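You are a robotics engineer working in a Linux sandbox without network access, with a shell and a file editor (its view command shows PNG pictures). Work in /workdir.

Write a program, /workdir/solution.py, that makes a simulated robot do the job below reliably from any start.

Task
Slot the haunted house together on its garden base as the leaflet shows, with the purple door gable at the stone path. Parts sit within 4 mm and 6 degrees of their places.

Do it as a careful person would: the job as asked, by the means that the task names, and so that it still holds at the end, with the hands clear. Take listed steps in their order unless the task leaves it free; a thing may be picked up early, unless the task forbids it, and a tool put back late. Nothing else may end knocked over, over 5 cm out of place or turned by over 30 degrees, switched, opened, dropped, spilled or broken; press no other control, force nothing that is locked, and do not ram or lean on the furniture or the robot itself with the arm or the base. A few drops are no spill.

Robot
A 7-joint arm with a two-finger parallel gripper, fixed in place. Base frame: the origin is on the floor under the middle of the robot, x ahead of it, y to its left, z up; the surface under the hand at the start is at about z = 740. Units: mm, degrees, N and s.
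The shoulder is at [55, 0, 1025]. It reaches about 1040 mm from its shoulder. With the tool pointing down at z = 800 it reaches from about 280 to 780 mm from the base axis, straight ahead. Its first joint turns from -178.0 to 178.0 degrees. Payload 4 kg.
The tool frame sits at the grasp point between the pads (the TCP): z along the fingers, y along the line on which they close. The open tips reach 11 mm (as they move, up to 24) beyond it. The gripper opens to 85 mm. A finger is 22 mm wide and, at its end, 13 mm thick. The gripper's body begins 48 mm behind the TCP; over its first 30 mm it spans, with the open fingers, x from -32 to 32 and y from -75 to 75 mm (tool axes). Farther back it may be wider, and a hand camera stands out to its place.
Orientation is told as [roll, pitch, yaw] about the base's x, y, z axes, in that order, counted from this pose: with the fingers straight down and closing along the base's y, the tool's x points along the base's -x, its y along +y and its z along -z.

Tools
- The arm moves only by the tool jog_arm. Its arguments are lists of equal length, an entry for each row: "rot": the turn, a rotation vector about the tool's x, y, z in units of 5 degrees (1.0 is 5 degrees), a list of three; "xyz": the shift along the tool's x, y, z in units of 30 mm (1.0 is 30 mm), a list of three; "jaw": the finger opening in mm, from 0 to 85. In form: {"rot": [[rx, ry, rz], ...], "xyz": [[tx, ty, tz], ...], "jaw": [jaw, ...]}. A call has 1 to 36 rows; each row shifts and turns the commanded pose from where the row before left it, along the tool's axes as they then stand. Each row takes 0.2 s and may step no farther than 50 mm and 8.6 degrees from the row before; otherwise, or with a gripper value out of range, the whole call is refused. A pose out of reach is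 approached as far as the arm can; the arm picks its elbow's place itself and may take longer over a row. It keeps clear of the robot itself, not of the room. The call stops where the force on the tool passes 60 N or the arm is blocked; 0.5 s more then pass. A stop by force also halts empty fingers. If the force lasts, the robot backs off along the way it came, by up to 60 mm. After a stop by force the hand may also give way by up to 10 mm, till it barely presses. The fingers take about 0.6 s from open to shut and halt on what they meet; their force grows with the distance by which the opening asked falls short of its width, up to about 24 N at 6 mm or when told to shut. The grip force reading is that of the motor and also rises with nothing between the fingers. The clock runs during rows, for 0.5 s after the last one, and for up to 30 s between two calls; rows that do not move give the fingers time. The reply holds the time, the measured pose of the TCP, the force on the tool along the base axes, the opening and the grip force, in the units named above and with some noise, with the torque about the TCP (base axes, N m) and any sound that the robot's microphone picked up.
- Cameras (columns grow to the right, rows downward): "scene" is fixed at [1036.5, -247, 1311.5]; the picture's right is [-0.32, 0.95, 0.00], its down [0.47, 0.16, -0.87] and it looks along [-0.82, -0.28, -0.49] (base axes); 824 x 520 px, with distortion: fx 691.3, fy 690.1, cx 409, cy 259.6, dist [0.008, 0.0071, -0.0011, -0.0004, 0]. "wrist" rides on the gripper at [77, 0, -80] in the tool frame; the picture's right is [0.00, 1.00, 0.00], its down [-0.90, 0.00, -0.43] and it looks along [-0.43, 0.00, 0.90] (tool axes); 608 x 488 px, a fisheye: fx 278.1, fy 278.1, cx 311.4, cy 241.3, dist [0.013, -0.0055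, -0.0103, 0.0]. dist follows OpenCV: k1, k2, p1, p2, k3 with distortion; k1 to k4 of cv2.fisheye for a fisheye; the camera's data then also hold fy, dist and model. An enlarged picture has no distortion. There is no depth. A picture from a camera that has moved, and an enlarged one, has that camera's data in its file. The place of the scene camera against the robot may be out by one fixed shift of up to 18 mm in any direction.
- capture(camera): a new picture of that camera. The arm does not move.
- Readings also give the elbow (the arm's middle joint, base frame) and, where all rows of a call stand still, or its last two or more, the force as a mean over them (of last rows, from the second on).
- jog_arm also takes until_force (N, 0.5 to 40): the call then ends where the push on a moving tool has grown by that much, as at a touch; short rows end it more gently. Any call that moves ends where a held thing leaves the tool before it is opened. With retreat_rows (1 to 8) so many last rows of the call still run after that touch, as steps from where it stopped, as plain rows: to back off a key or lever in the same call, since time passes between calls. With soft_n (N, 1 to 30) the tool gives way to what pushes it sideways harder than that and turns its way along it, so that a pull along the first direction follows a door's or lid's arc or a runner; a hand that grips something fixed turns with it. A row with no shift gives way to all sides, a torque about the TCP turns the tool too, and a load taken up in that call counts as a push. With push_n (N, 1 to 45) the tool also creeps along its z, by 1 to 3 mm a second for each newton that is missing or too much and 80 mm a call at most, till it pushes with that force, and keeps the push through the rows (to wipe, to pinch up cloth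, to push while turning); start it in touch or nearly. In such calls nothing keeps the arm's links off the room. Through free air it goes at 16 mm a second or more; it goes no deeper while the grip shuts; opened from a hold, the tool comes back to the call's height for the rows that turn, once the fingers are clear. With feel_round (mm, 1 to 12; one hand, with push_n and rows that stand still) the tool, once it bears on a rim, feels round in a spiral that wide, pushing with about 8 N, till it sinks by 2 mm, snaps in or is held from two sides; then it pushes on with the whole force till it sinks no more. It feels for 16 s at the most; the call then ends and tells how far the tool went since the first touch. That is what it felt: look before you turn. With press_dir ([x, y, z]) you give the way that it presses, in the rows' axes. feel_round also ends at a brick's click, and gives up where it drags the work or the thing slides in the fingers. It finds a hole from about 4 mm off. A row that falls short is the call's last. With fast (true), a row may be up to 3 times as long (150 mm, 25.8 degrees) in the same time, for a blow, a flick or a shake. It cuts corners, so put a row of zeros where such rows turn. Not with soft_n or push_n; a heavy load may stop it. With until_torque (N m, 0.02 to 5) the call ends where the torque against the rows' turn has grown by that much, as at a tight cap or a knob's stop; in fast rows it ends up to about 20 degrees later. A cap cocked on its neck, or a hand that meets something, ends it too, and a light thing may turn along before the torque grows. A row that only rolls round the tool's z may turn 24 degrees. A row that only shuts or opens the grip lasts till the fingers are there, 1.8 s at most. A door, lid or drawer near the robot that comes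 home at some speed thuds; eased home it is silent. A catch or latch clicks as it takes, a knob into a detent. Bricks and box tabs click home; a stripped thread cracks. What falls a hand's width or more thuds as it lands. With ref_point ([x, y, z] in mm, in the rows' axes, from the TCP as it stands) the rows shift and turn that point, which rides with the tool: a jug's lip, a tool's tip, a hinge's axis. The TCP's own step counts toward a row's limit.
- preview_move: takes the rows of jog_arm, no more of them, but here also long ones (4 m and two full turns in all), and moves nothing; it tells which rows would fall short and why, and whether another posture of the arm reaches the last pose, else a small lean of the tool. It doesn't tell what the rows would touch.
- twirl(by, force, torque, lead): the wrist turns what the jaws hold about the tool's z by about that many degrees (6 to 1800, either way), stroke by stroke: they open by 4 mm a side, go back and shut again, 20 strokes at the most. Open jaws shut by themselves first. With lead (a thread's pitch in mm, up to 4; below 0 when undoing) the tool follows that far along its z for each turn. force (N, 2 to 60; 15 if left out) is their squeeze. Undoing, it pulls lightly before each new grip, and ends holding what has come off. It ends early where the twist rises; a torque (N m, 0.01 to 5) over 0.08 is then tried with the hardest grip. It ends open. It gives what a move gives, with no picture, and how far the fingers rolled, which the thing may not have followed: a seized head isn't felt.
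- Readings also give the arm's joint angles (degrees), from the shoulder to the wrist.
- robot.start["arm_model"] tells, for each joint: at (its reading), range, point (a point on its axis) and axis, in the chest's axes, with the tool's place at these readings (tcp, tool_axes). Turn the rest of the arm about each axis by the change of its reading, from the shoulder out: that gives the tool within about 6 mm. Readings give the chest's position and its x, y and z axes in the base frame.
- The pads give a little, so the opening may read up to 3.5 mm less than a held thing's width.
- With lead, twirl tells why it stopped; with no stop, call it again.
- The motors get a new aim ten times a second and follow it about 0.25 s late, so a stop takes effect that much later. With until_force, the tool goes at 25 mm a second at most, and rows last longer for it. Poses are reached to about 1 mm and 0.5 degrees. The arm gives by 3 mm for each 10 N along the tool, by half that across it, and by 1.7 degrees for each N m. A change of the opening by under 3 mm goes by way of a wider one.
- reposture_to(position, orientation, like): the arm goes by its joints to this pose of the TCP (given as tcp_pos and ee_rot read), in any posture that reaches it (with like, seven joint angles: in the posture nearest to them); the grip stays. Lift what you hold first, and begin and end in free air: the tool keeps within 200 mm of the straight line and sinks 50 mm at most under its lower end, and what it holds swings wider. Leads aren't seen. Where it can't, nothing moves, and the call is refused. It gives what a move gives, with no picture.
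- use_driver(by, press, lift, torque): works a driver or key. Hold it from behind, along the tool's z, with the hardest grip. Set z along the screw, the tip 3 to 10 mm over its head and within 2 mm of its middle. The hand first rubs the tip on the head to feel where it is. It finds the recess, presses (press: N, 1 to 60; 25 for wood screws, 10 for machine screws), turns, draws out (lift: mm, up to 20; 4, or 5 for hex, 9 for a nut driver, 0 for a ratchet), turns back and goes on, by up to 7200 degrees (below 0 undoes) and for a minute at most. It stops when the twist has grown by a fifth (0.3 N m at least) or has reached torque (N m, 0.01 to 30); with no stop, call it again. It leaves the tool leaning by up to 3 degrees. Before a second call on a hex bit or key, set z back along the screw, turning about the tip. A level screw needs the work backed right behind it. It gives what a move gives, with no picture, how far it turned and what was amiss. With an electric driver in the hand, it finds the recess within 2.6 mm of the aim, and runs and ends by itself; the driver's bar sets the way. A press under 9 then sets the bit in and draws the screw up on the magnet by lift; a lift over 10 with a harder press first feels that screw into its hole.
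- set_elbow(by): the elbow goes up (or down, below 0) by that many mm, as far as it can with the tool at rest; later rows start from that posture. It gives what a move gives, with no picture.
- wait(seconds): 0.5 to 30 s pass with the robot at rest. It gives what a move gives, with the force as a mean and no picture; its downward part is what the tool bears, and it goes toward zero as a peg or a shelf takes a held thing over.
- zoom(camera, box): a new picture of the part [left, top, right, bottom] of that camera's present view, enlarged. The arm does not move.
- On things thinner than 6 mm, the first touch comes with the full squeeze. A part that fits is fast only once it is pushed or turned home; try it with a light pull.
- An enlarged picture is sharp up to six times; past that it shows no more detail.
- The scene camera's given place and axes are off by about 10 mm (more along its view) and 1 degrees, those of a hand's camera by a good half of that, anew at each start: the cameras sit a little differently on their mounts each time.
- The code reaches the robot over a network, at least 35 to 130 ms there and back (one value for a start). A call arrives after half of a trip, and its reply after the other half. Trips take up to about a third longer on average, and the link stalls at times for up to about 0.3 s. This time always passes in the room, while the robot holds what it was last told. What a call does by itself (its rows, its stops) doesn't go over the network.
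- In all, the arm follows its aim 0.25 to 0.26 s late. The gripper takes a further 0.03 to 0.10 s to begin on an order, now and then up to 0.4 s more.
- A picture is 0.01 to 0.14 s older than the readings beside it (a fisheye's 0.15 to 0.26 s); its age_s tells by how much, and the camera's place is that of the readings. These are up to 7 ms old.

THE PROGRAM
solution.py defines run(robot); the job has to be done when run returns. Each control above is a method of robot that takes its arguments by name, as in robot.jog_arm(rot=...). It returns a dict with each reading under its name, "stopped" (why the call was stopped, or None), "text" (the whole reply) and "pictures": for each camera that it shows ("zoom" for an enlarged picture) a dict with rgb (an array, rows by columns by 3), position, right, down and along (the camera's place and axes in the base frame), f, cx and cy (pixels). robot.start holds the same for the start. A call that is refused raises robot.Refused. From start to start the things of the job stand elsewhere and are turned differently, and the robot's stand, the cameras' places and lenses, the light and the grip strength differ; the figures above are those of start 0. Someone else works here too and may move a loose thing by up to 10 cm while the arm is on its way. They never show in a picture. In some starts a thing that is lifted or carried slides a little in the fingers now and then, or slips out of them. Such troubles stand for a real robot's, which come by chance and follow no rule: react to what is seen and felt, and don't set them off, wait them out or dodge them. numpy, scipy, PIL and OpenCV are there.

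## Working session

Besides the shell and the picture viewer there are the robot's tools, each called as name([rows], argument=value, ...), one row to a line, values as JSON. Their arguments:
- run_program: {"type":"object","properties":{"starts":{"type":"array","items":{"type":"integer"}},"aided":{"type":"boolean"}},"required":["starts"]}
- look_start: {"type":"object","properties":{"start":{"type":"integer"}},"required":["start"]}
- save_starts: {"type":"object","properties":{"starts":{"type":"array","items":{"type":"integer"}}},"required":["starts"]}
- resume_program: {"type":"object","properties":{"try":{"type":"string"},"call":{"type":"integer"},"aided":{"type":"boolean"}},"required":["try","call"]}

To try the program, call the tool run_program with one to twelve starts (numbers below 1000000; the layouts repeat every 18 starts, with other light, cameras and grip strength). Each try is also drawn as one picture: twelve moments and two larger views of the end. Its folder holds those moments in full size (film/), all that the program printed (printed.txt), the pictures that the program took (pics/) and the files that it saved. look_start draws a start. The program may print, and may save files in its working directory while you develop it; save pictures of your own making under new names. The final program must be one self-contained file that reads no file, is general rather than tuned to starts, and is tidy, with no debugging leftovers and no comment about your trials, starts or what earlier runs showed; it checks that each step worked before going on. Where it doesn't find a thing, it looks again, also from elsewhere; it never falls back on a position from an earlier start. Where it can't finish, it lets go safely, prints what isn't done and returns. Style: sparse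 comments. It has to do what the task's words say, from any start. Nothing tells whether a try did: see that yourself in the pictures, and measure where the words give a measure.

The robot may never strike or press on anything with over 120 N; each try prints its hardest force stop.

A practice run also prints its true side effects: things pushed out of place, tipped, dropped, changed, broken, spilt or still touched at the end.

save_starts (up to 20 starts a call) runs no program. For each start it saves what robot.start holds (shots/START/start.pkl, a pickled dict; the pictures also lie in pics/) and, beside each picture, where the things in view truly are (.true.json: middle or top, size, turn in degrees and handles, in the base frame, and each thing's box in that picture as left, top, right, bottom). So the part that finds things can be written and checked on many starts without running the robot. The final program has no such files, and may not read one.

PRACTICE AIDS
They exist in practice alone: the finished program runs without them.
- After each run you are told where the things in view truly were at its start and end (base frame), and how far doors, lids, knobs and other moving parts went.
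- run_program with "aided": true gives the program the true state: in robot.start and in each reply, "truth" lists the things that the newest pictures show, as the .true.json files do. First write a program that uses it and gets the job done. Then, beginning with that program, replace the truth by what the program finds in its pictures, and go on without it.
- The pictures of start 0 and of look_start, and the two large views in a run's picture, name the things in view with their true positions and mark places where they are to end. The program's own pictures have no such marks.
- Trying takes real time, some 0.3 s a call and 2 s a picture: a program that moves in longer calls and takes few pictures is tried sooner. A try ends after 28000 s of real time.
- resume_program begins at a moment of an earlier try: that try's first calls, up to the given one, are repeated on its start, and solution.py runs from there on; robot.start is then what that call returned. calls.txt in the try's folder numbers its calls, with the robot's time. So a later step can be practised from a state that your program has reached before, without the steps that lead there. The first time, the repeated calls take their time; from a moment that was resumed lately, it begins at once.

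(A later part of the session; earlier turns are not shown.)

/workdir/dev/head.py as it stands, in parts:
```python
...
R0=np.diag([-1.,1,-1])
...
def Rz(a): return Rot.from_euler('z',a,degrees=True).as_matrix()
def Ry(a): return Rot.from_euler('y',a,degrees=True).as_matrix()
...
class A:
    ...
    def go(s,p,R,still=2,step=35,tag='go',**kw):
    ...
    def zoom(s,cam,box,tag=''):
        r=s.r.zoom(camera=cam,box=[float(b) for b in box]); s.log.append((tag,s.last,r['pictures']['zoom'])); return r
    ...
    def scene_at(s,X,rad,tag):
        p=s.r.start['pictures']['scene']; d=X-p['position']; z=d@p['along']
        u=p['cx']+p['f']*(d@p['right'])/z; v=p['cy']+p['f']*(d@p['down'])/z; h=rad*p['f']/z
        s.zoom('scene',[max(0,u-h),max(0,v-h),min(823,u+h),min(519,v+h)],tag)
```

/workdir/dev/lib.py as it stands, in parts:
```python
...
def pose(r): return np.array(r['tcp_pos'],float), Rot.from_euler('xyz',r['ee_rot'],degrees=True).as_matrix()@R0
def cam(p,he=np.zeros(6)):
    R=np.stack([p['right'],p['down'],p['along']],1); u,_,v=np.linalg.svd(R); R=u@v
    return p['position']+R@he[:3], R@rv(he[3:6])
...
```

```bash
cd /workdir; R=runs/005_start7; grep -v '^t:' $R/printed.txt | cut -c1-150 | head -62;  grep -B4 -A2 insert $R/printed.txt | grep -v '^t:'| cut -c1-150 | sed -n '8,28p'; grep '^t:' $R/printed.txt | sed 's/joint angles.*chest axes//' | cut -c1-300
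```

```text
go 2.2 [ 282.8 -545.   926. ] err [ 1.31 -1.47  0.1 ] [-0.06  0.08  0.1 ] None F [-1.0, 0.4, -0.2] [0.0, 0.02, -0.01] 85.3 0.1 [-71.2, 44.0, -7.1, 63.
go 3.4 [ 282.8 -545.   926. ] err [-0.09  0.43  0.  ] [-0.06  0.08  0.1 ] None F [0.9, -0.9, 0.0] [-0.02, -0.04, 0.0] 85.3 0.1 [-71.2, 43.7, -7.1, 64.
go 4.5 [ 282.8 -545.   926. ] err [-0.79  0.43 -0.1 ] [-0.06  0.08  0.1 ] None F [-1.1, 0.1, 0.3] [0.02, 0.0, 0.04] 85.3 0.1 [-71.3, 43.6, -7.1, 64.2,
go 7.8 [ 303.3 -485.9  881. ] err [-1.13  1.94  0.05] [ 0.34 -0.07 -0.32] None F [0.2, -0.1, -0.6] [0.01, -0.01, 0.02] 85.3 0.2 [-72.1, 29.7, -14.8, 1
go 8.9 [ 303.3 -485.9  881. ] err [ 0.27 -0.46 -0.05] [-0.16 -0.15  0.14] None F [-0.4, 0.0, -0.5] [0.03, 0.02, -0.02] 85.3 0.0 [-71.9, 29.8, -14.5, 1
go 10.1 [ 303.3 -485.9  881. ] err [ 0.27 -0.46  0.15] [-0.16 -0.15  0.14] None F [0.1, -0.1, -0.5] [0.03, -0.01, 0.03] 85.3 0.0 [-71.9, 29.8, -14.5, 
go 13.3 [ 347.5 -518.   906. ] err [-0.22 -0.1  -0.8 ] [ 0.4 -0.  -0.1] None F [0.0, 0.6, -0.1] [0.0, 0.01, -0.01] 85.3 0.1 [-79.9, 52.1, -43.5, 63.5,
go 14.5 [ 347.5 -518.   906. ] err [-0.12 -0.1   0.2 ] [-0.2 -0.1 -0.2] None F [0.1, 0.3, -0.1] [0.02, 0.02, -0.02] 85.3 0.1 [-80.0, 51.7, -43.4, 64.2
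go 15.7 [ 347.5 -518.   906. ] err [-0.12 -0.1   0.1 ] [-0.1 -0.1 -0.2] None F [-0.6, -0.3, -0.3] [-0.03, -0.01, 0.01] 85.3 0.1 [-80.0, 51.7, -43.4, 6
small 16.5 [ 347.8 -518.   906. ] err [ 1.78  0.4  -0.7 ] [0.2 0.3 0.2] None F [0.6, 0.9, 0.4] [0.0, -0.01, 0.02] 85.3 0.0 [-79.4, 52.1, -43.3, 63.4, 
small 17.3 [ 347.8 -517.7  906. ] err [-1.02 -0.6   0.7 ] [0.1 0.2 0.2] None F [-0.2, 0.8, -0.5] [-0.02, -0.01, 0.03] 85.3 0.1 [-80.2, 52.3, -44.6, 63
small 18.0 [ 347.8 -517.7  906.3] err [-0.22 -0.2   0.8 ] [-0.3 -0.3 -0.3] None F [-0.8, -0.1, 0.0] [0.0, 0.01, -0.03] 85.3 0.1 [-80.5, 51.8, -44.6, 6
small 18.8 [ 347.5 -518.   906. ] err [ 0.08 -0.2  -1.3 ] [0.1 0.2 0.2] None F [1.0, 0.6, -0.6] [0.0, -0.02, 0.0] 85.3 0.0 [-80.0, 52.4, -44.5, 63.6, 
small 19.6 [ 346.5 -518.   906. ] err [0.98 0.5  0.5 ] [0.1 0.2 0.2] None F [0.6, 0.6, 0.3] [0.02, 0.02, 0.03] 85.3 0.0 [-80.1, 52.2, -44.5, 63.7, 34.
small 20.4 [ 346.5 -519.   906. ] err [-0.82  0.7  -0.3 ] [ 0.2 -0.3 -0.3] None F [-0.4, -0.6, -0.4] [-0.01, 0.01, -0.01] 85.3 0.0 [-80.7, 52.2, -44.6
wait 23.0 [ 346.5 -519.   906. ] err [-0.92  0.5   0.  ] [ 0.2 -0.3 -0.3] None F [-0.7, 0.0, -0.4] [-0.02, 0.02, -0.01] 85.3 0.0 [-80.7, 52.1, -44.6, 
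taken
go 24.3 [ 345.6 -518.5  930. ] err [1.2 0.5 2.2] [-0.5  0.  -0.1] None F [0.9, -0.1, 0.7] [0.01, 0.02, 0.0] 35.8 0.0 [-80.2, 50.4, -44.8, 62.2, 33.5, 
go 26.6 [ 124. -526.  913.] err [-2.3 -3.2 -1.5] [ 0.22 -0.18  0.  ] None F [-0.2, -0.3, -0.1] [0.01, 0.0, -0.01] 35.8 0.0 [-109.0, 46.3, -49.3, 78.5,
go 27.8 [ 124. -526.  913.] err [0.6 1.7 0.2] [ 0.06  0.41 -0.1 ] None F [0.7, 0.3, -0.2] [0.02, 0.0, 0.03] 35.8 0.1 [-108.7, 45.5, -49.2, 79.4, 35.2,
go 29.2 [ 124. -526.  856.] err [ 1.9 -1.2  0.5] [ 0.02 -0.2   0.4 ] None F [-0.1, 0.2, 0.5] [0.0, -0.01, 0.0] 35.8 0.0 [-107.8, 49.5, -46.4, 83.1, 37
go 30.4 [ 124. -526.  856.] err [-0.3  0.6 -0.3] [ 0.02 -0.2  -0.1 ] None F [0.5, -0.2, 0.3] [-0.02, 0.0, 0.0] 35.8 0.0 [-108.1, 49.3, -46.2, 83.6, 37
grip 31.6 [ 123.7 -525.4  855.7] err [0. 0. 0.] [0. 0. 0.] None F [0.8, 0.2, 0.2] [0.01, 0.0, 0.01] 4.0 26.1 [-108.1, 49.3, -46.2, 83.6, 37.6, 63.2, 6
lift 33.1 [ 124. -526.  862.] err [-0.7 -0.1  0.2] [ 0.02 -0.2  -0.1 ] None F [-0.3, 0.3, 0.1] [-0.02, -0.01, 0.0] 4.0 25.8 [-108.2, 48.8, -46.4, 83.1
lift 34.9 [ 124. -526.  881.] err [ 0.4  0.1 -0.3] [-0.14  0.39 -0.1 ] None F [1.0, 0.1, 0.8] [0.01, -0.01, 0.0] 4.0 25.9 [-108.4, 47.8, -48.1, 82.0, 
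go 36.5 [ 124. -526.  978.] err [-1.4  0.   0.2] [-0.09 -0.11 -0.  ] None F [-0.7, 0.2, 0.1] [0.01, 0.01, -0.01] 4.0 26.5 [-108.8, 41.8, -50.4, 72.7, 
go 39.8 [ 400. -450. 1000.] err [-0.2  1.6 -1.1] [ 0.25 -0.14  0.21] None F [0.2, 0.2, 0.0] [0.01, -0.03, 0.03] 4.0 26.0 [-67.3, 40.3, -30.3, 61.8, 19
go 41.0 [ 400. -450.  966.] err [-0.1 -0.8  1.2] [-0.32  0.02 -0.19] None F [-0.1, 0.0, -1.1] [-0.01, 0.0, 0.0] 4.0 25.6 [-67.2, 41.2, -29.2, 65.9, 19
go 42.1 [ 400. -450.  966.] err [-0.3  0.  -0.1] [ 0.17  0.15 -0.19] None F [0.0, 0.1, -0.5] [0.02, -0.07, -0.01] 4.0 26.2 [-67.3, 41.6, -29.3, 65.6, 
go 43.4 [ 400. -450. 1000.] err [ 0.4 -0.3  1.2] [-0.07 -0.12  0.21] None F [0.1, 0.8, -0.1] [-0.02, 0.02, -0.01] 4.0 25.9 [-67.5, 40.5, -31.1, 61.3, 
go 46.8 [ 124. -526.  978.] err [ 1.9 -0.7 -4.1] [ 0.09  0.11 -0.2 ] None F [-0.4, 0.4, -0.6] [0.01, 0.01, 0.01] 4.0 26.0 [-108.1, 42.2, -50.2, 72.6, 
go 48.3 [ 124. -526.  872.] err [-1.2 -0.4  1.9] [-0.01  0.1   0.3 ] None F [0.4, -0.2, -0.6] [0.0, 0.01, -0.01] 4.0 25.5 [-108.3, 48.1, -47.2, 82.3, 
go 49.5 [ 124. -526.  872.] err [-0.8  0.2  0.2] [ 0.01 -0.1  -0.1 ] None F [0.2, -0.6, -0.3] [-0.02, 0.02, -0.05] 4.0 25.7 [-108.4, 48.2, -47.2, 82.5
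go 50.6 [ 124. -526.  872.] err [0.3 0.5 1.4] [ 0.01 -0.1  -0.1 ] None F [-0.3, 0.6, 0.0] [0.03, 0.02, -0.04] 4.0 25.7 [-108.3, 48.1, -47.2, 82.4, 36.
insert 52.9 [ 124. -526.  854.] err [ 0.2 -0.4  1.7] [ 0.01 -0.1  -0.1 ] stopped in row 7: the force on the tool changed by as much as was asked; the 
grip 53.8 [ 124.3 -526.3  855.6] err [0. 0. 0.] [0. 0. 0.] None F [0.4, -1.3, 0.8] [-0.01, 0.01, 0.0] 30.0 0.1 [-107.9, 49.3, -46.1, 83.4, 37.5, 63.4,
go 55.4 [ 124.3 -526.3  930. ] err [-1.2  3.7  1.4] [0. 0. 0.] None F [0.7, -0.5, 0.1] [0.01, -0.01, 0.01] 34.6 0.1 [-108.7, 43.6, -48.4, 78.3, 32.7, 
go 56.9 [ 116. -451.  883.] err [-1.  -2.2 -1.7] [ 0.01 -0.1  -0.1 ] None F [0.1, 0.2, 0.2] [0.02, -0.02, 0.01] 34.6 0.1 [-113.8, 40.1, -49.2, 97.5, 3
go 58.1 [ 116. -451.  883.] err [ 1.4 -0.3  0.8] [-0.01  0.1   0.2 ] None F [-0.6, 0.1, -0.3] [0.03, -0.02, -0.02] 34.6 0.2 [-113.5, 39.7, -49.3, 97.6
go 59.7 [ 116. -451.  808.] err [0.4 2.1 0.3] [-0.01  0.1   0.2 ] None F [0.0, 0.4, -0.6] [0.02, 0.0, -0.03] 34.6 0.1 [-110.5, 46.0, -44.0, 102.5, 41.
go 60.9 [ 116. -451.  808.] err [-0.2  0.1  0.3] [-0.01  0.1  -0.3 ] None F [0.4, -0.6, 0.2] [0.03, 0.02, 0.0] 34.6 0.0 [-110.5, 46.1, -43.9, 102.1, 4
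grip 62.0 [ 115.8 -450.9  808.3] err [0. 0. 0.] [0. 0. 0.] None F [0.0, 0.1, 0.3] [-0.03, 0.02, 0.02] 3.9 26.1 [-110.5, 46.1, -43.9, 102.1, 41.4, 49.3
lift 63.4 [ 116. -451.  814.] err [ 0.8 -1.8 -0.3] [0.09 0.11 0.2 ] None F [-0.3, 0.1, 0.5] [0.01, 0.0, -0.01] 3.9 26.8 [-110.5, 45.8, -44.4, 101.4, 4
lift 65.2 [ 116. -451.  833.] err [ 0.   0.1 -1.4] [ 0.02 -0.2  -0.1 ] None F [-0.6, 0.0, 0.5] [0.0, 0.0, 0.01] 3.9 26.3 [-111.8, 44.0, -45.8, 101.0, 
go 66.9 [ 116. -451.  960.] err [ 0.8  0.2 -1.7] [ 0.02 -0.2  -0.1 ] None F [0.0, 0.3, 0.2] [0.0, -0.01, -0.02] 3.9 26.0 [-116.2, 34.5, -53.7, 91.0, 2
go 70.3 [ 400. -450. 1000.] err [-2.1  1.7  0.9] [-0.12  0.07  0.11] None F [0.2, -0.2, 0.5] [0.0, -0.02, 0.0] 3.9 26.2 [-67.2, 39.9, -29.9, 62.1, 19.
go 71.8 [ 400. -450.  918.] err [ 0.4 -1.4  0.3] [-0.12  0.07  0.21] None F [0.0, -0.1, 0.9] [0.01, 0.02, 0.0] 3.9 26.6 [-67.7, 44.0, -29.2, 70.6, 21.
go 73.0 [ 400. -450.  918.] err [ 0.1  0.2 -0.1] [-0.12  0.07 -0.29] None F [-0.1, 0.4, 0.8] [0.01, 0.0, 0.03] 3.9 26.2 [-67.6, 43.8, -29.1, 70.9, 21.
go 74.7 [ 400. -450. 1000.] err [-3.4 -1.7 -0.5] [0.41 0.01 0.11] None F [0.1, 0.9, -0.7] [0.03, -0.01, 0.02] 3.9 26.4 [-67.1, 40.4, -29.1, 61.2, 18.3
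go 78.1 [ 116. -451.  960.] err [ 3.9  2.4 -2.1] [-0.11  0.09 -0.1 ] None F [0.3, 1.1, 0.9] [-0.02, -0.02, 0.03] 3.9 26.6 [-115.5, 33.9, -53.0, 91.5, 
go 79.8 [ 116. -451.  824.] err [-0.7 -1.6  3.9] [-0.21  0.08 -0.2 ] None F [0.0, 0.2, -0.2] [0.03, -0.02, -0.02] 3.9 26.1 [-111.1, 44.0, -44.6, 101.1
go 81.0 [ 116. -451.  824.] err [-0.4 -0.5 -0.3] [-0.06 -0.41  0.3 ] None F [1.4, 0.3, 0.3] [-0.01, -0.02, 0.01] 3.9 26.1 [-111.4, 44.4, -44.7, 101.5,
go 82.1 [ 116. -451.  824.] err [0.5 0.6 1.1] [ 0.29  0.13 -0.2 ] None F [1.0, -0.8, -0.3] [0.02, 0.0, 0.03] 3.9 26.6 [-110.7, 44.3, -44.4, 101.1, 38.
insert 83.4 [ 116. -451.  806.] err [ 0.3  0.4 13.9] [ 0.29  0.13 -0.2 ] stopped in row 3: the force on the tool changed by as much as was asked; the 
grip 84.4 [ 116.3 -450.5  819.9] err [0. 0. 0.] [0. 0. 0.] None F [0.0, -1.0, -0.7] [-0.01, -0.01, 0.0] 30.2 0.0 [-110.4, 44.8, -43.9, 101.3, 39.2, 50
go 86.1 [ 116.3 -450.5  930. ] err [-1.6  0.4 -0.1] [-0.2  -0.02  0.1 ] None F [-0.7, 0.0, -0.1] [-0.01, 0.02, 0.02] 34.9 0.0 [-115.0, 35.8, -51.2, 93
go 87.9 [ 107. -377.  849.] err [ 0.6 -2.1  0.6] [ 0.08  0.21 -0.1 ] None F [0.8, -0.8, 0.1] [0.03, 0.03, 0.02] 34.9 0.0 [-115.5, 34.9, -46.9, 113.7, 
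go 89.0 [ 107. -377.  849.] err [-0.2  0.  -0.5] [ 0.13 -0.29  0.4 ] None F [-0.3, 0.2, -0.3] [0.01, -0.04, 0.0] 34.9 0.1 [-116.3, 35.0, -47.3, 114.2,
go 90.5 [ 107. -377.  800.] err [ 0.2  0.1 -1.9] [-0.31  0.07 -0.1 ] None F [-0.3, 0.2, 0.5] [0.02, -0.03, 0.0] 34.9 0.0 [-111.6, 39.9, -41.3, 117.3, 
go 91.6 [ 107. -377.  800.] err [ 0.  -1.1  0.5] [ 0.19  0.12 -0.1 ] None F [0.0, 0.0, -0.5] [0.01, 0.04, 0.03] 34.9 0.0 [-111.9, 40.0, -41.8, 116.5, 
grip 92.8 [ 107.  -378.1  800.5] err [0. 0. 0.] [0. 0. 0.] None F [-0.8, 0.7, -0.2] [0.01, -0.01, 0.01] 4.0 26.4 [-111.9, 40.0, -41.8, 116.5, 42.2, 39
lift 94.1 [ 107. -377.  806.] err [0.1 1.2 0.6] [ 0.19  0.12 -0.1 ] None F [0.4, -0.1, 1.0] [-0.05, 0.05, 0.04] 4.0 26.6 [-112.4, 39.2, -42.5, 116.7, 
go 78.1 [ 116. -451.  960.] err [ 3.9  2.4 -2.1] [-0.11  0.09 -0.1 ] None F [0.3, 1.1, 0.9] [-0.02, -0.02, 0.03] 3.9 26.6 [-115.5, 33.9, -53.0, 91.5, 
go 79.8 [ 116. -451.  824.] err [-0.7 -1.6  3.9] [-0.21  0.08 -0.2 ] None F [0.0, 0.2, -0.2] [0.03, -0.02, -0.02] 3.9 26.1 [-111.1, 44.0, -44.6, 101.1
go 81.0 [ 116. -451.  824.] err [-0.4 -0.5 -0.3] [-0.06 -0.41  0.3 ] None F [1.4, 0.3, 0.3] [-0.01, -0.02, 0.01] 3.9 26.1 [-111.4, 44.4, -44.7, 101.5,
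go 82.1 [ 116. -451.  824.] err [0.5 0.6 1.1] [ 0.29  0.13 -0.2 ] None F [1.0, -0.8, -0.3] [0.02, 0.0, 0.03] 3.9 26.6 [-110.7, 44.3, -44.4, 101.1, 38.
insert 83.4 [ 116. -451.  806.] err [ 0.3  0.4 13.9] [ 0.29  0.13 -0.2 ] stopped in row 3: the force on the tool changed by as much as was asked; the 
grip 84.4 [ 116.3 -450.5  819.9] err [0. 0. 0.] [0. 0. 0.] None F [0.0, -1.0, -0.7] [-0.01, -0.01, 0.0] 30.2 0.0 [-110.4, 44.8, -43.9, 101.3, 39.2, 50
--
go 109.4 [ 107. -377.  986.] err [ 1.4 -0.4 -1.3] [ 0.11 -0.09 -0.1 ] None F [0.4, 0.5, 0.6] [0.03, -0.02, -0.02] 4.0 25.9 [-125.6, 23.7, -58.9, 101.3
go 111.3 [ 107. -377.  816.] err [-0.4  0.   1.2] [ 0.11 -0.09  0.3 ] None F [-0.3, 0.6, -0.4] [0.01, -0.01, 0.0] 4.0 26.5 [-113.5, 38.1, -43.6, 116.0
go 112.5 [ 107. -377.  816.] err [-0.5 -0.1  1.1] [-0.04  0.4  -0.2 ] None F [0.0, -0.3, -0.3] [0.01, 0.01, 0.0] 4.0 26.4 [-112.7, 37.9, -43.1, 116.1,
go 113.6 [ 107. -377.  816.] err [ 0.2 -0.1 -0.3] [-0.39 -0.14  0.3 ] None F [-0.5, -0.4, -0.4] [0.01, 0.01, 0.02] 4.0 26.3 [-113.2, 37.9, -43.2, 116.
insert 114.8 [ 107. -377.  798.] err [-0.8 -0.2 14.8] [ 0.01 -0.1   0.3 ] stopped in row 3: the force on the tool changed by as much as was asked; the
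grip 115.8 [ 106.2 -377.7  812.6] err [0. 0. 0.] [0. 0. 0.] None F [0.3, 0.3, -0.4] [0.01, 0.0, -0.02] 29.7 0.1 [-113.0, 38.5, -42.9, 116.2, 40.1, 41.
--
go 142.2 [ 546. -371.  986.] err [-2.1 -1.1  0.9] [-0.1  0.1  0.4] None F [1.2, -0.3, 0.8] [0.0, -0.03, 0.04] 4.3 25.9 [-51.6, 49.9, -39.7, 48.7, 29.4
go 144.2 [ 546. -371.  813.] err [-0.1 -1.5  0.8] [-0.01 -0.2   0.  ] None F [-1.4, 0.4, 0.0] [0.0, -0.03, 0.02] 4.3 26.7 [-54.0, 59.1, -37.8, 64.9, 3
go 145.3 [ 546. -371.  813.] err [0.9 0.8 0. ] [-0.  -0.1  0. ] None F [0.1, -0.7, 0.2] [0.0, -0.01, -0.03] 4.3 25.9 [-53.8, 59.1, -37.8, 65.2, 34.9, 
go 146.5 [ 546. -371.  813.] err [ 0.   0.7 -0.3] [-0.09  0.4   0.  ] None F [-0.3, -0.4, -0.2] [-0.02, -0.01, 0.0] 4.3 26.2 [-53.5, 59.2, -37.6, 64.8
insert 148.7 [ 546. -371.  795.] err [0.2 0.6 2.1] [-0.  -0.1  0. ] stopped in row 6: the force on the tool changed by as much as was asked; the comma
grip 149.6 [ 546.2 -370.4  797. ] err [0. 0. 0.] [0. 0. 0.] None F [0.2, 0.1, 0.0] [0.01, -0.01, -0.01] 30.2 0.1 [-53.6, 60.1, -37.0, 65.9, 35.2, 64.5
--
t: 52.9 | tcp_pos: [124.2, -526.4, 855.7] | ee_rot: [0.0, 0.1, -174.1] | contact_force: [0.2, 0.3, 0.2] | ft_torque: [0.03, -0.03, 0.0] | opening: 4.0 | gripper_force: 26.0 | : [[1.0, 0.0, 0.0], [0.0, 1.0, 0.0], [0.0, 0.0, 1.0]] | stopped in row 7: the force on the tool changed by as much as was ask
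t: 83.4 | tcp_pos: [116.3, -450.6, 819.9] | ee_rot: [-0.3, -0.1, -174.2] | contact_force: [-0.3, 0.2, 0.0] | ft_torque: [0.0, -0.01, -0.05] | opening: 3.9 | gripper_force: 26.2 | : [[1.0, 0.0, 0.0], [0.0, 1.0, 0.0], [0.0, 0.0, 1.0]] | stopped in row 3: the force on the tool changed by as much as was
t: 114.8 | tcp_pos: [106.2, -377.2, 812.8] | ee_rot: [0.0, 0.1, -173.7] | contact_force: [0.5, 0.1, -0.1] | ft_torque: [0.01, 0.02, 0.0] | opening: 4.0 | gripper_force: 26.7 | : [[1.0, 0.0, 0.0], [0.0, 1.0, 0.0], [0.0, 0.0, 1.0]] | stopped in row 3: the force on the tool changed by as much as was as
t: 148.7 | tcp_pos: [546.2, -370.4, 797.1] | ee_rot: [0.0, 0.1, 178.0] | contact_force: [-0.6, -0.4, 0.7] | ft_torque: [-0.02, -0.02, 0.02] | opening: 4.3 | gripper_force: 25.7 | : [[1.0, 0.0, 0.0], [0.0, 1.0, 0.0], [0.0, 0.0, 1.0]] | stopped in row 6: the force on the tool changed by as much as was
t: 179.4 | tcp_pos: [543.0, -521.1, 855.6] | ee_rot: [0.1, 14.9, 178.3] | contact_force: [0.1, -0.2, 3.0] | ft_torque: [0.06, 0.08, 0.04] | opening: 3.8 | gripper_force: 26.0 | : [[1.0, 0.0, 0.0], [0.0, 1.0, -0.0001], [0.0, 0.0001, 1.0]]
```

```bash
cd /workdir; cat > dev/v1.py <<'E'
import sys; sys.path.insert(0,'dev')
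from lib import *
L=pickle.load(open('runs/005_start7/log.pkl','rb'))
ims=[]
for tag,r,p in L:
    q,Q=pose(r); c,C=cam(p)
    if np.linalg.norm(c-q)<200: print(tag,p['rgb'].shape,(c-(q+Q@[77,0,-80])).round(2),(Q.T@C)[:,2].round(4))
    if 'held' in tag: ims.append(cv2.resize(p['rgb'][:,154:454,::-1],None,fx=1,fy=1))
cv2.imwrite('dev/m.png',np.hstack(ims))
ims=[p['rgb'][:,152:672,::-1] for tag,r,p in L if tag in('window gable','bare tree','house side','ghost','door gable')]
cv2.imwrite('dev/m2.png',np.hstack([cv2.resize(i,(360,360),interpolation=cv2.INTER_AREA) for i in ims]))
E
python3 dev/v1.py
```

```text
base (608, 608, 3) [ 0.59  0.11 -0.43] [-4.301e-01 -2.000e-04  9.028e-01]
base (608, 608, 3) [ 0.69  0.19 -0.47] [-4.298e-01  6.000e-04  9.029e-01]
base (608, 608, 3) [ 0.64  0.33 -0.13] [-0.4302  0.0011  0.9027]
 (488, 608, 3) [ 0.82  0.58 -0.8 ] [-4.311e-01  2.000e-04  9.023e-01]
window gable above (608, 608, 3) [ 0.54  0.07 -0.06] [-4.299e-01  5.000e-04  9.029e-01]
window gable held (608, 608, 3) [ 0.63  0.17 -0.63] [-4.302e-01 -1.000e-04  9.027e-01]
bare tree above (608, 608, 3) [ 0.81  0.37 -0.67] [-4.313e-01  2.000e-04  9.022e-01]
bare tree held (608, 608, 3) [ 0.67 -0.09 -0.33] [-4.297e-01  6.000e-04  9.030e-01]
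house side above (608, 608, 3) [ 0.48  0.2  -0.3 ] [-4.299e-01 -9.000e-04  9.029e-01]
house side held (608, 608, 3) [ 0.76  0.23 -0.4 ] [-4.305e-01 -4.000e-04  9.026e-01]
ghost above (608, 608, 3) [ 0.48 -0.05 -0.53] [-4.307e-01  5.000e-04  9.025e-01]
ghost held (608, 608, 3) [ 0.6  -0.02 -0.27] [-4.311e-01 -4.000e-04  9.023e-01]
door gable above (608, 608, 3) [ 0.63  0.47 -0.6 ] [-0.4311 -0.      0.9023]
door gable held (608, 608, 3) [ 0.49  0.37 -0.7 ] [-4.297e-01 -2.000e-04  9.030e-01]
```

View /workdir/dev/m.png

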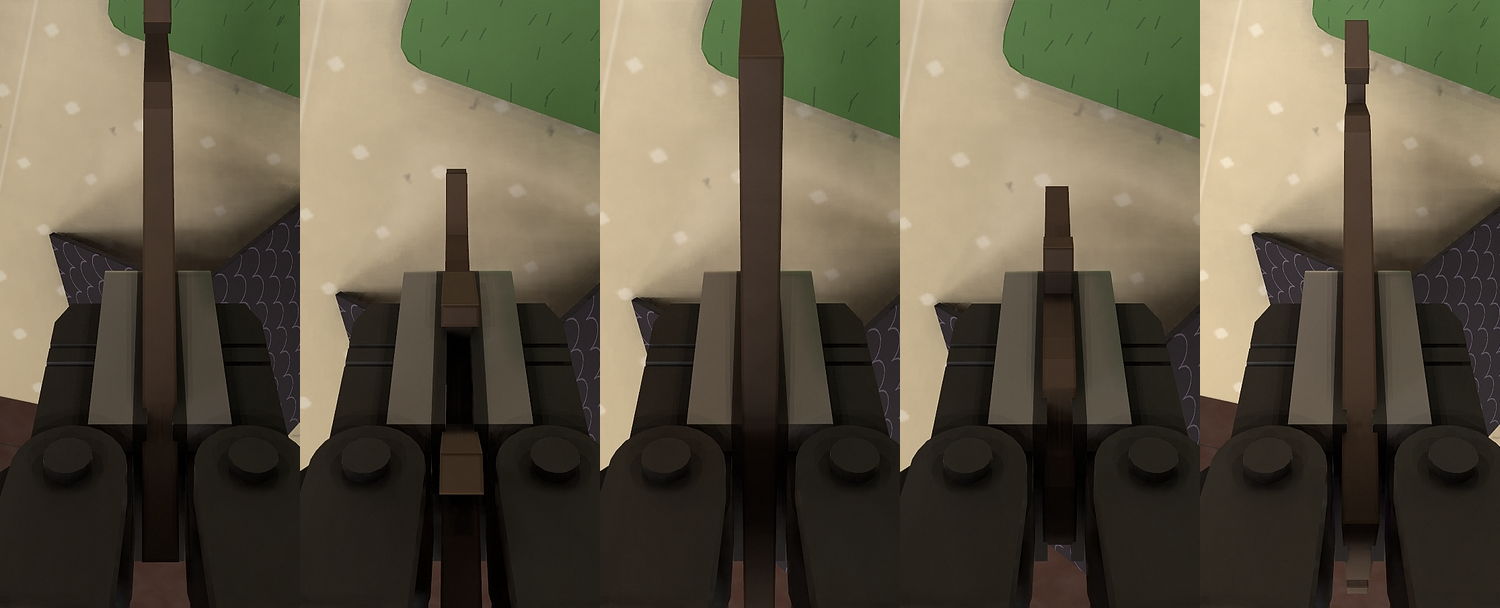

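View /workdir/dev/m2.png

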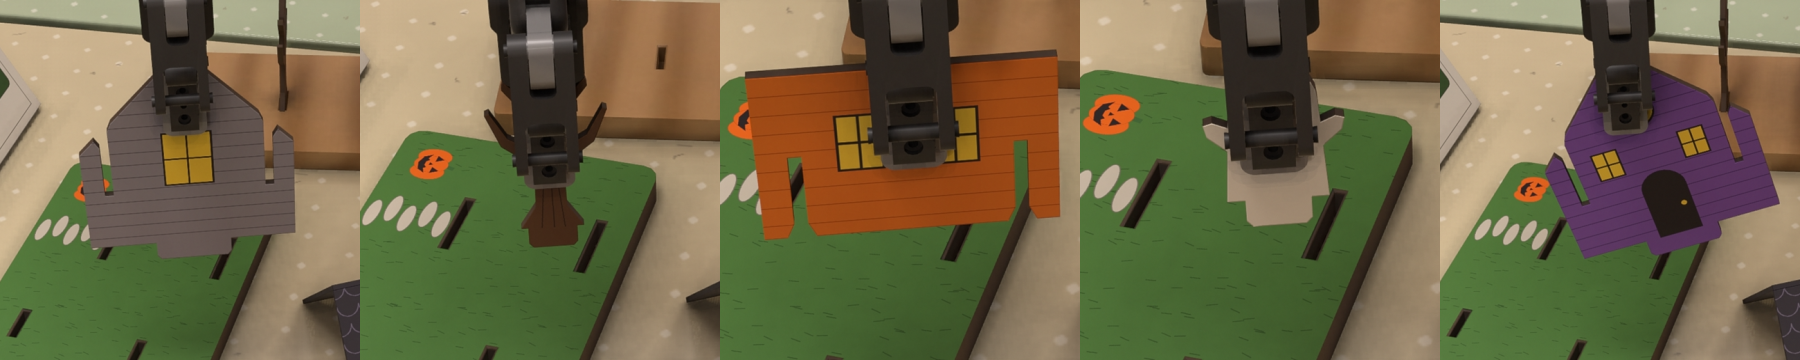

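```bash
cd /workdir; cat dev/head.py > solution.py; cat >> solution.py <<'E'
def run(robot):
  a=A(robot)
  try:
    b=np.array([315,-518,756.])
    def view(X,yaw,lean,d,tag,half=150):
        R=Rz(yaw)@R0@Ry(lean)
        cam=R@np.array([77,0,-80.]); al=R@np.array([-.43,0,.903])
        p=X-al*d-cam
        a.go([*pose(a.last)[0][:2],950],pose(a.last)[1]); a.go([*p[:2],950],R); a.go(p,R)
        a.zoom('wrist',[311-half,241-half,311+half,241+half],tag)
    for yaw,lean,h in [(40,0,260),(110,25,230),(180,0,250)]: view(b,yaw,lean,h,'base')
    a.scene_at(b,130,'base')
    S=[]
    def step(t,r,n=1,still=0):
        a.last=robot.jog_arm(rot=[[v/5/n for v in r]]*n+[[0,0,0]]*still,xyz=[[v/30/n for v in t]]*n+[[0,0,0]]*still,jaw=[85]*(n+still))
        S.append((t,r,a.last))
    Z=[0,0,0]
    for i in range(5): step(Z,Z)
    for ax in range(3):
        e=np.eye(3)[ax]
        for sg in (1,-1):
            for i in range(12): step((e*.25*sg).tolist(),Z)
    for ax in range(3):
        e=np.eye(3)[ax]
        for sg in (1,-1):
            for i in range(10): step(Z,(e*.1*sg).tolist())
    for i in range(3):
        for t in ([0,0,-30],[0,0,30],[60,0,0],[-60,0,0],[0,-60,0],[0,60,0]): step(t,Z,3)
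    for i in range(3):
        for t in ([0,0,-10],[0,0,10]): step(t,Z,10,2)
    pickle.dump(S,open('steps.pkl','wb'))
    view(np.array([343,-332,780.]),180,0,260,'roof',110)
    view(np.array([343,-332,780.]),206,-15,260,'roof',110)
    view(np.array([343,-332,780.]),116,-10,260,'roof',110)
    view(np.array([343,-332,780.]),116,25,250,'roof',110)
    view(np.array([116,-451,800.]),276,-5,260,'rackB',110)
    view(np.array([546,-400,785.]),268,-15,250,'rackA',110)
    view(np.array([546,-371,785.]),268,-25,200,'rackA',60)
    view(np.array([116,-451,800.]),276,-20,260,'rackB',70)
  finally:
    pickle.dump(a.log,open('log.pkl','wb'))
E
```

```text
(no output)
```

run_program(starts=[7])

```text
start 7: the program ran to its end; ended at 206 s after 206 calls; force stops 0; side effects: none; picture: runs/006_start7/film.png
truly, at the start (base frame, mm): garden base middle [315.0, -518.0, 748.0], turned -5.0 degrees; door gable middle [541.0, -521.0, 811.0], turned 178.0 degrees; window gable middle [124.0, -526.0, 811.0], turned -174.0 degrees; bare tree middle [116.0, -451.0, 796.0], turned -174.0 degrees; ghost middle [546.0, -371.0, 778.0], turned 178.0 degrees; house side middle [543.0, -446.0, 779.0], turned 178.0 degrees; house side middle [107.0, -377.0, 779.0], turned -174.0 degrees; house roof middle [343.0, -332.0, 789.0], turned -154.0 degrees; slotted block middle [116.0, -451.0, 748.0], turned -174.0 degrees; leaflet middle [334.0, -748.0, 873.0], turned 175.0 degrees; slotted block middle [543.0, -446.0, 748.0], turned 178.0 degrees
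truly, at the end (base frame, mm): garden base middle [315.0, -518.0, 748.0], turned -5.0 degrees; door gable middle [541.0, -521.0, 811.0], turned 178.0 degrees; window gable middle [124.0, -526.0, 811.0], turned -174.0 degrees; bare tree middle [116.0, -451.0, 796.0], turned -174.0 degrees; ghost middle [546.0, -371.0, 778.0], turned 178.0 degrees; house side middle [543.0, -446.0, 779.0], turned 178.0 degrees; house side middle [107.0, -377.0, 779.0], turned -174.0 degrees; house roof middle [343.0, -332.0, 789.0], turned -154.0 degrees; slotted block middle [116.0, -451.0, 748.0], turned -174.0 degrees; short leg middle [-204.0, -581.0, 775.0], turned 0.0 degrees; short leg middle [-204.0, -627.0, 775.0], turned 0.0 degrees; leaflet middle [334.0, -748.0, 873.0], turned 175.0 degrees
 0.0 [-67.8, 39.8, -28.1, 72.6, 14.0, 81.0, -23.4] []
go 179.8 [ 328.1 -301.5  950. ] err [ 2.58 -2.92 -0.8 ] [ 0.27  0.13 -0.3 ] None F [-0.3, -0.8, 0.5] [-0.01, 0.01, 0.0] 85.3 0.0 [-62.8, 8.5, -23.9, 124.5, 29.6, 28.0, -48.3] []
go 181.0 [ 328.1 -301.5  925. ] err [ 0.28  0.78 -1.28] [-0.26  0.07  0.22] None F [-0.2, 0.1, 0.0] [-0.01, 0.03, 0.02] 85.3 0.1 [-58.5, 10.8, -20.0, 128.3, 38.3, 22.7, -57.3] []
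go 182.2 [ 328.4 -300.7  950. ] err [-0.6  0.5  0.2] [0. 0. 0.] None F [-0.2, 0.7, -0.5] [0.01, 0.01, 0.0] 85.3 0.1 [-62.2, 7.6, -23.3, 125.6, 29.8, 27.3, -48.3] []
go 187.9 [ 111.  -403.1  950. ] err [-1.47  0.61  2.5 ] [-0.19 -0.12  0.11] None F [0.6, 0.5, 0.4] [-0.05, -0.04, -0.01] 85.3 0.1 [-133.5, 43.8, -85.6, 105.5, 49.3, 72.4, 130.8] []
go 189.1 [ 111.  -403.1  951.2] err [-0.17  0.51 -0.86] [ 0.31 -0.07  0.11] None F [-0.1, -0.1, -0.2] [0.01, -0.01, 0.0] 85.3 0.1 [-132.8, 44.0, -85.1, 105.2, 49.2, 72.7, 130.7] []
go 190.4 [ 110.8 -402.6  950. ] err [ 0.2 -0.9  0.4] [0. 0. 0.] None F [-0.2, 0.4, -0.8] [0.0, 0.02, -0.04] 85.3 0.1 [-132.7, 44.1, -85.0, 105.0, 49.2, 72.7, 130.7] []
go 193.9 [ 548.3 -332.9  950. ] err [ 0.96 -1.34  0.1 ] [ 0.09 -0.2  -0.25] None F [-0.1, -0.5, 1.3] [-0.04, -0.02, 0.02] 85.3 0.0 [-54.2, 50.4, -59.0, 70.8, 57.1, 81.5, 84.4] []
go 195.1 [ 548.3 -332.9  917.9] err [0.46 0.96 0.51] [ 0.01  0.19 -0.25] None F [-0.1, -0.3, -0.2] [0.05, 0.0, -0.04] 85.3 0.0 [-53.9, 52.0, -57.3, 73.8, 58.4, 78.1, 81.9] []
go 196.3 [ 548.8 -331.9  950. ] err [-1.6 -1.2 -0.4] [-0.1  -0.09  0.03] None F [0.5, 0.2, -1.2] [-0.02, -0.03, -0.01] 85.3 0.1 [-53.9, 49.9, -58.0, 71.2, 56.4, 81.1, 84.5] []
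go 197.7 [ 547.8 -320.4  950. ] err [0.73 0.06 0.6 ] [-0.   -0.09  0.14] None F [0.0, 0.3, -0.6] [0.01, -0.01, 0.0] 85.3 0.2 [-49.3, 47.1, -55.3, 78.9, 63.9, 79.3, 74.4] []
go 199.2 [ 547.8 -320.4  872.4] err [-1.77 -0.74  0.73] [0.1  0.09 0.06] None F [0.5, 0.1, 0.6] [0.02, -0.02, 0.01] 85.3 0.0 [-48.6, 52.3, -51.7, 84.8, 69.0, 72.3, 67.0] []
go 200.8 [ 546.  -321.1  950. ] err [0.6 0.6 0. ] [0. 0. 0.] None F [0.8, 0.4, 0.1] [-0.01, 0.0, 0.02] 85.3 0.1 [-49.3, 47.0, -55.2, 79.1, 63.8, 79.3, 74.4] []
go 204.4 [ 107.  -365.8  950. ] err [ 2.55  2.33 -2.8 ] [-0.1  -0.01 -0.1 ] None F [-0.7, 0.6, -0.4] [0.02, 0.0, -0.03] 85.3 0.0 [-148.7, 31.7, -93.0, 126.4, 56.8, 49.4, 119.6] []
go 205.6 [ 107.  -365.8  933.5] err [ 0.55 -2.17 -0.84] [0.1  0.01 0.2 ] None F [-0.4, 0.6, -1.3] [0.02, -0.04, 0.01] 85.3 0.1 [-146.1, 32.6, -89.0, 127.2, 59.5, 47.5, 118.2] []
```

```bash
cd /workdir; cat > dev/v2.py <<'E'
import sys; sys.path.insert(0,'dev')
from lib import *
np.set_printoptions(suppress=True,linewidth=220)
S=pickle.load(open('runs/006_start7/steps.pkl','rb'))
p0,Q0=pose(S[0][2]); c=np.zeros(6); rows=[]
for t,r,l in S:
    c+=np.r_[t,r]; p,Q=pose(l); m=np.r_[Q0.T@(p-p0),np.degrees(Rot.from_matrix(Q0.T@Q).as_rotvec())]
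    rows.append((c.copy(),m,l['joint angles']))
def show(a,b,ks):
    for k in ks: print(' '.join(f'{rows[i][1][k]:5.2f}' for i in range(a,b)))
print('zero');show(0,5,range(3))
for ax in range(3): print('shift',ax); show(5+24*ax,29+24*ax,range(3))
for ax in range(3): print('rot',ax); show(77+20*ax,97+20*ax,[0,1,2,3+ax])
print('big err')
for k in range(6): print(' '.join(f'{rows[i][1][k]-rows[i][0][k]:5.2f}' for i in range(137,len(rows))))
E
python3 dev/v2.py
```

```text
zero
 0.00  0.00  0.00  0.00  0.00
 0.00  0.00 -0.00 -0.00 -0.00
 0.00  0.00  0.10  0.10  0.10
shift 0
 0.29  1.19  0.99  0.99  2.49  2.39  2.38  2.28  2.68  3.59  3.59  3.59  2.39  2.48  2.49  1.49  1.59  0.38  0.48  1.49  1.38  1.28  1.28  0.28
 0.81  0.71  0.81  0.81  1.41  1.41  2.51  2.51  2.52  2.32  2.42  2.42  2.51  2.52  2.51  2.61  2.61  2.81  2.61  1.31  1.32  1.32  1.32  1.61
-1.20 -1.00 -0.90 -1.00 -1.01 -1.11 -1.20 -1.20 -1.40 -0.91 -1.01 -1.01 -1.00 -1.20 -1.10 -0.79 -0.89 -2.09 -1.19 -1.10 -2.30 -2.20 -2.20 -2.09
shift 1
 0.48  0.49  1.59  0.58  0.68  0.68  0.68  0.68  1.09 -0.22 -0.12 -0.12 -0.12 -0.12  1.08  0.98  1.18  1.08  1.08  1.08  1.08 -0.12 -0.02 -0.02
 1.61  1.41  2.31  3.61  3.51  3.51  3.51  3.51  4.40  4.91  4.80  4.80  4.80  4.80  4.61  3.51  3.51  3.51  3.51  3.51  3.51  2.61  2.61  2.61
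-2.29 -1.20 -1.10 -1.08 -0.99 -1.09 -1.09 -1.09  0.12 -1.17 -0.87 -0.87 -0.97 -0.87 -0.88 -0.89 -1.99 -1.19 -1.19 -1.19 -1.19 -1.29 -1.19 -1.19
shift 2
-0.02 -0.11  0.89  0.79  0.79  0.79  0.79  0.79  0.60  0.90  0.90  0.80  0.80  1.00  1.00  0.90  0.90  1.00  1.09  1.09 -0.11  1.19  0.99  0.99
 2.61  2.50  2.40  2.40  2.50  2.50  2.50  2.50  1.50  2.30  2.20  2.39  2.29  2.30  2.30  2.30  2.30  2.30  2.41  2.41  2.50  1.21  1.31  1.31
-1.19 -0.19 -0.19  0.01 -0.09 -0.09 -0.09 -0.09  1.00  0.61  0.81  1.71  1.81  0.61  0.71  0.71  0.71  0.71 -0.39 -0.39 -0.19 -0.30 -0.40 -0.30
rot 0
 0.09  1.09  0.98  0.79  0.79  0.69  0.69  0.79  0.79  0.79  0.79  0.79  0.79  1.79  2.09  1.99  1.99  0.88  0.98  0.08
 2.70  2.01  2.11  1.91  1.91  1.91  1.91  1.91  1.91  2.01  2.01  2.01  2.01  1.71  2.61  2.61  2.61  2.71  2.31  2.41
-0.29 -1.40 -1.49 -0.49 -0.49 -0.59 -0.59 -0.59 -0.49 -0.59 -0.59 -0.59 -0.59 -0.70 -0.80 -0.80 -0.90 -1.89 -1.69 -1.79
 0.00  0.00  0.00  0.50  0.50  0.50  0.50  0.50  1.00  1.00  1.00  1.00  1.00  0.50  0.50  0.50  0.50  0.50  0.00  0.00
rot 1
 0.18  0.18  0.19  0.29  0.29  0.29  0.29  0.89  0.99  0.99  0.99  0.18  1.29  1.09  1.29  1.19  1.19  1.19  1.19  1.29
 2.41  2.41  2.40  2.31  2.31  2.31  2.31  2.21  2.11  2.11  2.11  3.51  2.10  2.31  2.20  2.20  2.20  2.31  2.31  2.20
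-1.99 -1.89 -0.79 -0.79 -0.79 -0.79 -0.79 -0.89 -0.99 -0.89 -0.89 -0.98  0.40 -0.69  0.20  0.21  0.21 -0.79 -0.79  0.10
 0.00  0.00  0.50  0.50  0.50  0.50  0.50  1.00  1.00  1.00  1.00  1.00  1.00  1.00  0.50  0.50  0.50  0.50  0.50  0.00
rot 2
 0.20  0.39  0.29  1.39  0.39  0.19  0.49  0.59  0.49  0.49  0.49  0.49  0.49  1.39  0.29  0.39  0.29  0.29  0.58  0.39
 1.30  2.31  2.30  2.31  2.60  2.21  3.30  3.30  2.40  2.30  2.30  2.30  2.30  2.21  2.31  2.31  1.11  1.11  1.71  3.10
 0.01 -1.09 -0.69 -1.30  0.01 -1.19 -0.09 -0.09 -0.19 -0.19 -0.09 -0.19 -0.09 -0.30 -0.89 -0.89 -1.30 -1.40 -1.79 -0.59
 0.00 -0.10  0.50  0.50  0.50  0.40  0.40  1.00  1.00  0.90  0.90  0.90  1.00  0.40  0.40  0.40  0.50  0.50 -0.10 -0.10
big err
 1.02 -1.31  0.89 -0.12  0.40  1.59  0.73  1.39  0.89  1.59  3.19  4.09  1.33  0.39  1.01  0.88  0.29  1.08  0.74  0.89  1.53  0.59  0.43  1.68
 2.07  2.79  1.12  2.31  2.90  3.50  3.06  2.80  3.61  1.91  1.63  0.52  1.97  2.31  2.20  2.51  3.41  4.11  2.16  2.11  2.37  1.81  2.06  3.01
-2.40  0.12 -0.71 -1.89  0.20  0.71  0.41  0.41  0.10 -1.10 -3.22 -1.52 -1.60 -0.89  2.39 -1.29 -2.10 -1.58 -0.59 -0.79 -1.40 -1.49 -1.39 -1.29
-0.00  0.10 -0.00 -0.00 -0.10  0.20 -0.00  0.10  0.10 -0.00 -0.10  0.20 -0.00 -0.00  0.10 -0.00 -0.10  0.20 -0.00 -0.00 -0.00 -0.00 -0.00 -0.00
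 0.10 -0.00 -0.10  0.20 -0.00  0.00 -0.00 -0.00 -0.10  0.10 -0.00  0.00  0.10 -0.00 -0.10  0.10 -0.00  0.00 -0.00 -0.00  0.00  0.00  0.00  0.00
 0.00 -0.00 -0.00 -0.10 -0.00 -0.10 -0.00 -0.00 -0.00 -0.10 -0.00 -0.10  0.00 -0.00 -0.00 -0.10 -0.00 -0.10 -0.00 -0.00 -0.10 -0.10 -0.10 -0.10
```

```bash
cd /workdir; cat >> dev/v2.py <<'E'
print()
for i in list(range(4,30))+list(range(137,146)):
    print(i,rows[i][0][:3],rows[i][1].round(2),rows[i][2],S[i][2]['t'])
E
python3 dev/v2.py | tail -35
```

```text
4 [0. 0. 0.] [ 0.  -0.   0.1  0.   0.   0. ] [-79.3, 51.0, -41.2, 65.4, 32.6, 74.4, 40.9] 21.2
5 [0.25 0.   0.  ] [ 0.29  0.81 -1.2   0.    0.    0.  ] [-79.3, 51.1, -41.2, 65.0, 32.5, 74.7, 41.1] 21.9
6 [0.5 0.  0. ] [ 1.19  0.71 -1.    0.    0.    0.  ] [-79.1, 51.1, -41.2, 64.9, 32.5, 74.7, 41.0] 22.7
7 [0.75 0.   0.  ] [ 0.99  0.81 -0.9   0.    0.    0.  ] [-79.1, 51.1, -41.2, 64.9, 32.5, 74.7, 41.0] 23.4
8 [1. 0. 0.] [ 0.99  0.81 -1.    0.    0.    0.  ] [-79.1, 51.1, -41.2, 64.9, 32.5, 74.7, 41.0] 24.2
9 [1.25 0.   0.  ] [ 2.49  1.41 -1.01  0.    0.    0.  ] [-78.9, 51.3, -41.1, 64.6, 32.5, 74.9, 41.1] 25.0
10 [1.5 0.  0. ] [ 2.39  1.41 -1.11  0.    0.    0.  ] [-78.9, 51.3, -41.1, 64.6, 32.5, 74.9, 41.1] 25.7
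11 [1.75 0.   0.  ] [ 2.38  2.51 -1.2   0.    0.    0.  ] [-78.9, 51.4, -41.1, 64.3, 32.5, 75.0, 41.2] 26.5
12 [2. 0. 0.] [ 2.28  2.51 -1.2   0.    0.    0.  ] [-78.9, 51.4, -41.1, 64.3, 32.5, 75.0, 41.2] 27.2
13 [2.25 0.   0.  ] [ 2.68  2.52 -1.4   0.    0.    0.  ] [-78.9, 51.4, -41.1, 64.3, 32.5, 75.0, 41.1] 28.0
14 [2.5 0.  0. ] [ 3.59  2.32 -0.91  0.    0.    0.  ] [-78.8, 51.4, -41.1, 64.2, 32.5, 75.0, 41.1] 28.8
15 [2.75 0.   0.  ] [ 3.59  2.42 -1.01  0.    0.    0.  ] [-78.8, 51.4, -41.1, 64.2, 32.5, 75.0, 41.1] 29.7
16 [3. 0. 0.] [ 3.59  2.42 -1.01  0.    0.    0.  ] [-78.8, 51.4, -41.1, 64.2, 32.5, 75.0, 41.1] 30.5
17 [2.75 0.   0.  ] [ 2.39  2.51 -1.    0.    0.    0.  ] [-78.9, 51.4, -41.1, 64.3, 32.5, 75.0, 41.2] 31.2
18 [2.5 0.  0. ] [ 2.48  2.52 -1.2   0.    0.    0.  ] [-78.9, 51.4, -41.1, 64.3, 32.5, 75.0, 41.2] 32.0
19 [2.25 0.   0.  ] [ 2.49  2.51 -1.1   0.    0.    0.  ] [-78.9, 51.4, -41.1, 64.3, 32.5, 75.0, 41.2] 32.7
20 [2. 0. 0.] [ 1.49  2.61 -0.79  0.    0.    0.  ] [-79.0, 51.3, -41.1, 64.4, 32.5, 74.9, 41.2] 33.5
21 [1.75 0.   0.  ] [ 1.59  2.61 -0.89  0.    0.    0.  ] [-79.0, 51.3, -41.1, 64.4, 32.5, 74.9, 41.2] 34.2
22 [1.5 0.  0. ] [ 0.38  2.81 -2.09  0.    0.    0.  ] [-79.1, 51.2, -41.1, 64.4, 32.5, 75.0, 41.4] 35.0
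23 [1.25 0.   0.  ] [ 0.48  2.61 -1.19  0.    0.    0.  ] [-79.1, 51.3, -41.1, 64.5, 32.5, 74.9, 41.3] 35.7
24 [1. 0. 0.] [ 1.49  1.31 -1.1   0.    0.    0.  ] [-79.0, 51.2, -41.1, 64.7, 32.5, 74.8, 41.1] 36.5
25 [0.75 0.   0.  ] [ 1.38  1.32 -2.3   0.    0.    0.  ] [-79.0, 51.1, -41.1, 64.6, 32.4, 74.9, 41.2] 37.2
26 [0.5 0.  0. ] [ 1.28  1.32 -2.2   0.    0.    0.  ] [-79.0, 51.1, -41.1, 64.6, 32.4, 74.9, 41.2] 38.0
27 [0.25 0.   0.  ] [ 1.28  1.32 -2.2   0.    0.    0.  ] [-79.0, 51.1, -41.1, 64.6, 32.4, 74.9, 41.2] 38.8
28 [0. 0. 0.] [ 0.28  1.61 -2.09  0.    0.    0.  ] [-79.1, 51.1, -41.1, 64.7, 32.4, 74.9, 41.3] 39.6
29 [0.   0.25 0.  ] [ 0.48  1.61 -2.29  0.    0.    0.  ] [-79.1, 51.1, -41.1, 64.7, 32.4, 74.9, 41.3] 40.4
137 [  0.   0. -30.] [  1.02   2.07 -32.4   -0.     0.1    0.  ] [-78.4, 49.2, -40.6, 61.8, 30.6, 78.5, 42.8] 123.7
138 [0. 0. 0.] [-1.31  2.79  0.12  0.1  -0.    0.  ] [-79.3, 51.2, -41.0, 64.8, 32.4, 74.7, 41.4] 124.9
139 [60.  0.  0.] [60.89  1.12 -0.71 -0.   -0.1  -0.  ] [-71.0, 54.8, -39.1, 55.5, 32.2, 78.8, 39.1] 126.0
140 [0. 0. 0.] [-0.12  2.31 -1.89 -0.    0.2  -0.1 ] [-79.3, 51.1, -41.2, 64.9, 32.4, 74.7, 41.4] 127.2
141 [  0. -60.   0.] [  0.4 -57.1   0.2  -0.1  -0.   -0. ] [-79.8, 45.1, -41.6, 78.1, 30.9, 68.1, 35.5] 128.4
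142 [0. 0. 0.] [ 1.59  3.5   0.71  0.2   0.   -0.1 ] [-79.0, 51.6, -41.1, 64.2, 32.5, 75.0, 41.5] 129.5
143 [  0.   0. -30.] [  0.73   3.06 -29.59   0.     0.     0.  ] [-78.7, 49.7, -41.3, 61.8, 31.3, 78.5, 42.5] 130.7
144 [0. 0. 0.] [ 1.39  2.8   0.41  0.1  -0.    0.  ] [-78.7, 51.2, -40.3, 64.5, 31.9, 74.6, 41.6] 131.9
145 [60.  0.  0.] [60.89  3.61  0.1   0.1  -0.1  -0.  ] [-71.3, 55.4, -40.2, 54.9, 33.2, 79.3, 38.9] 133.0
```

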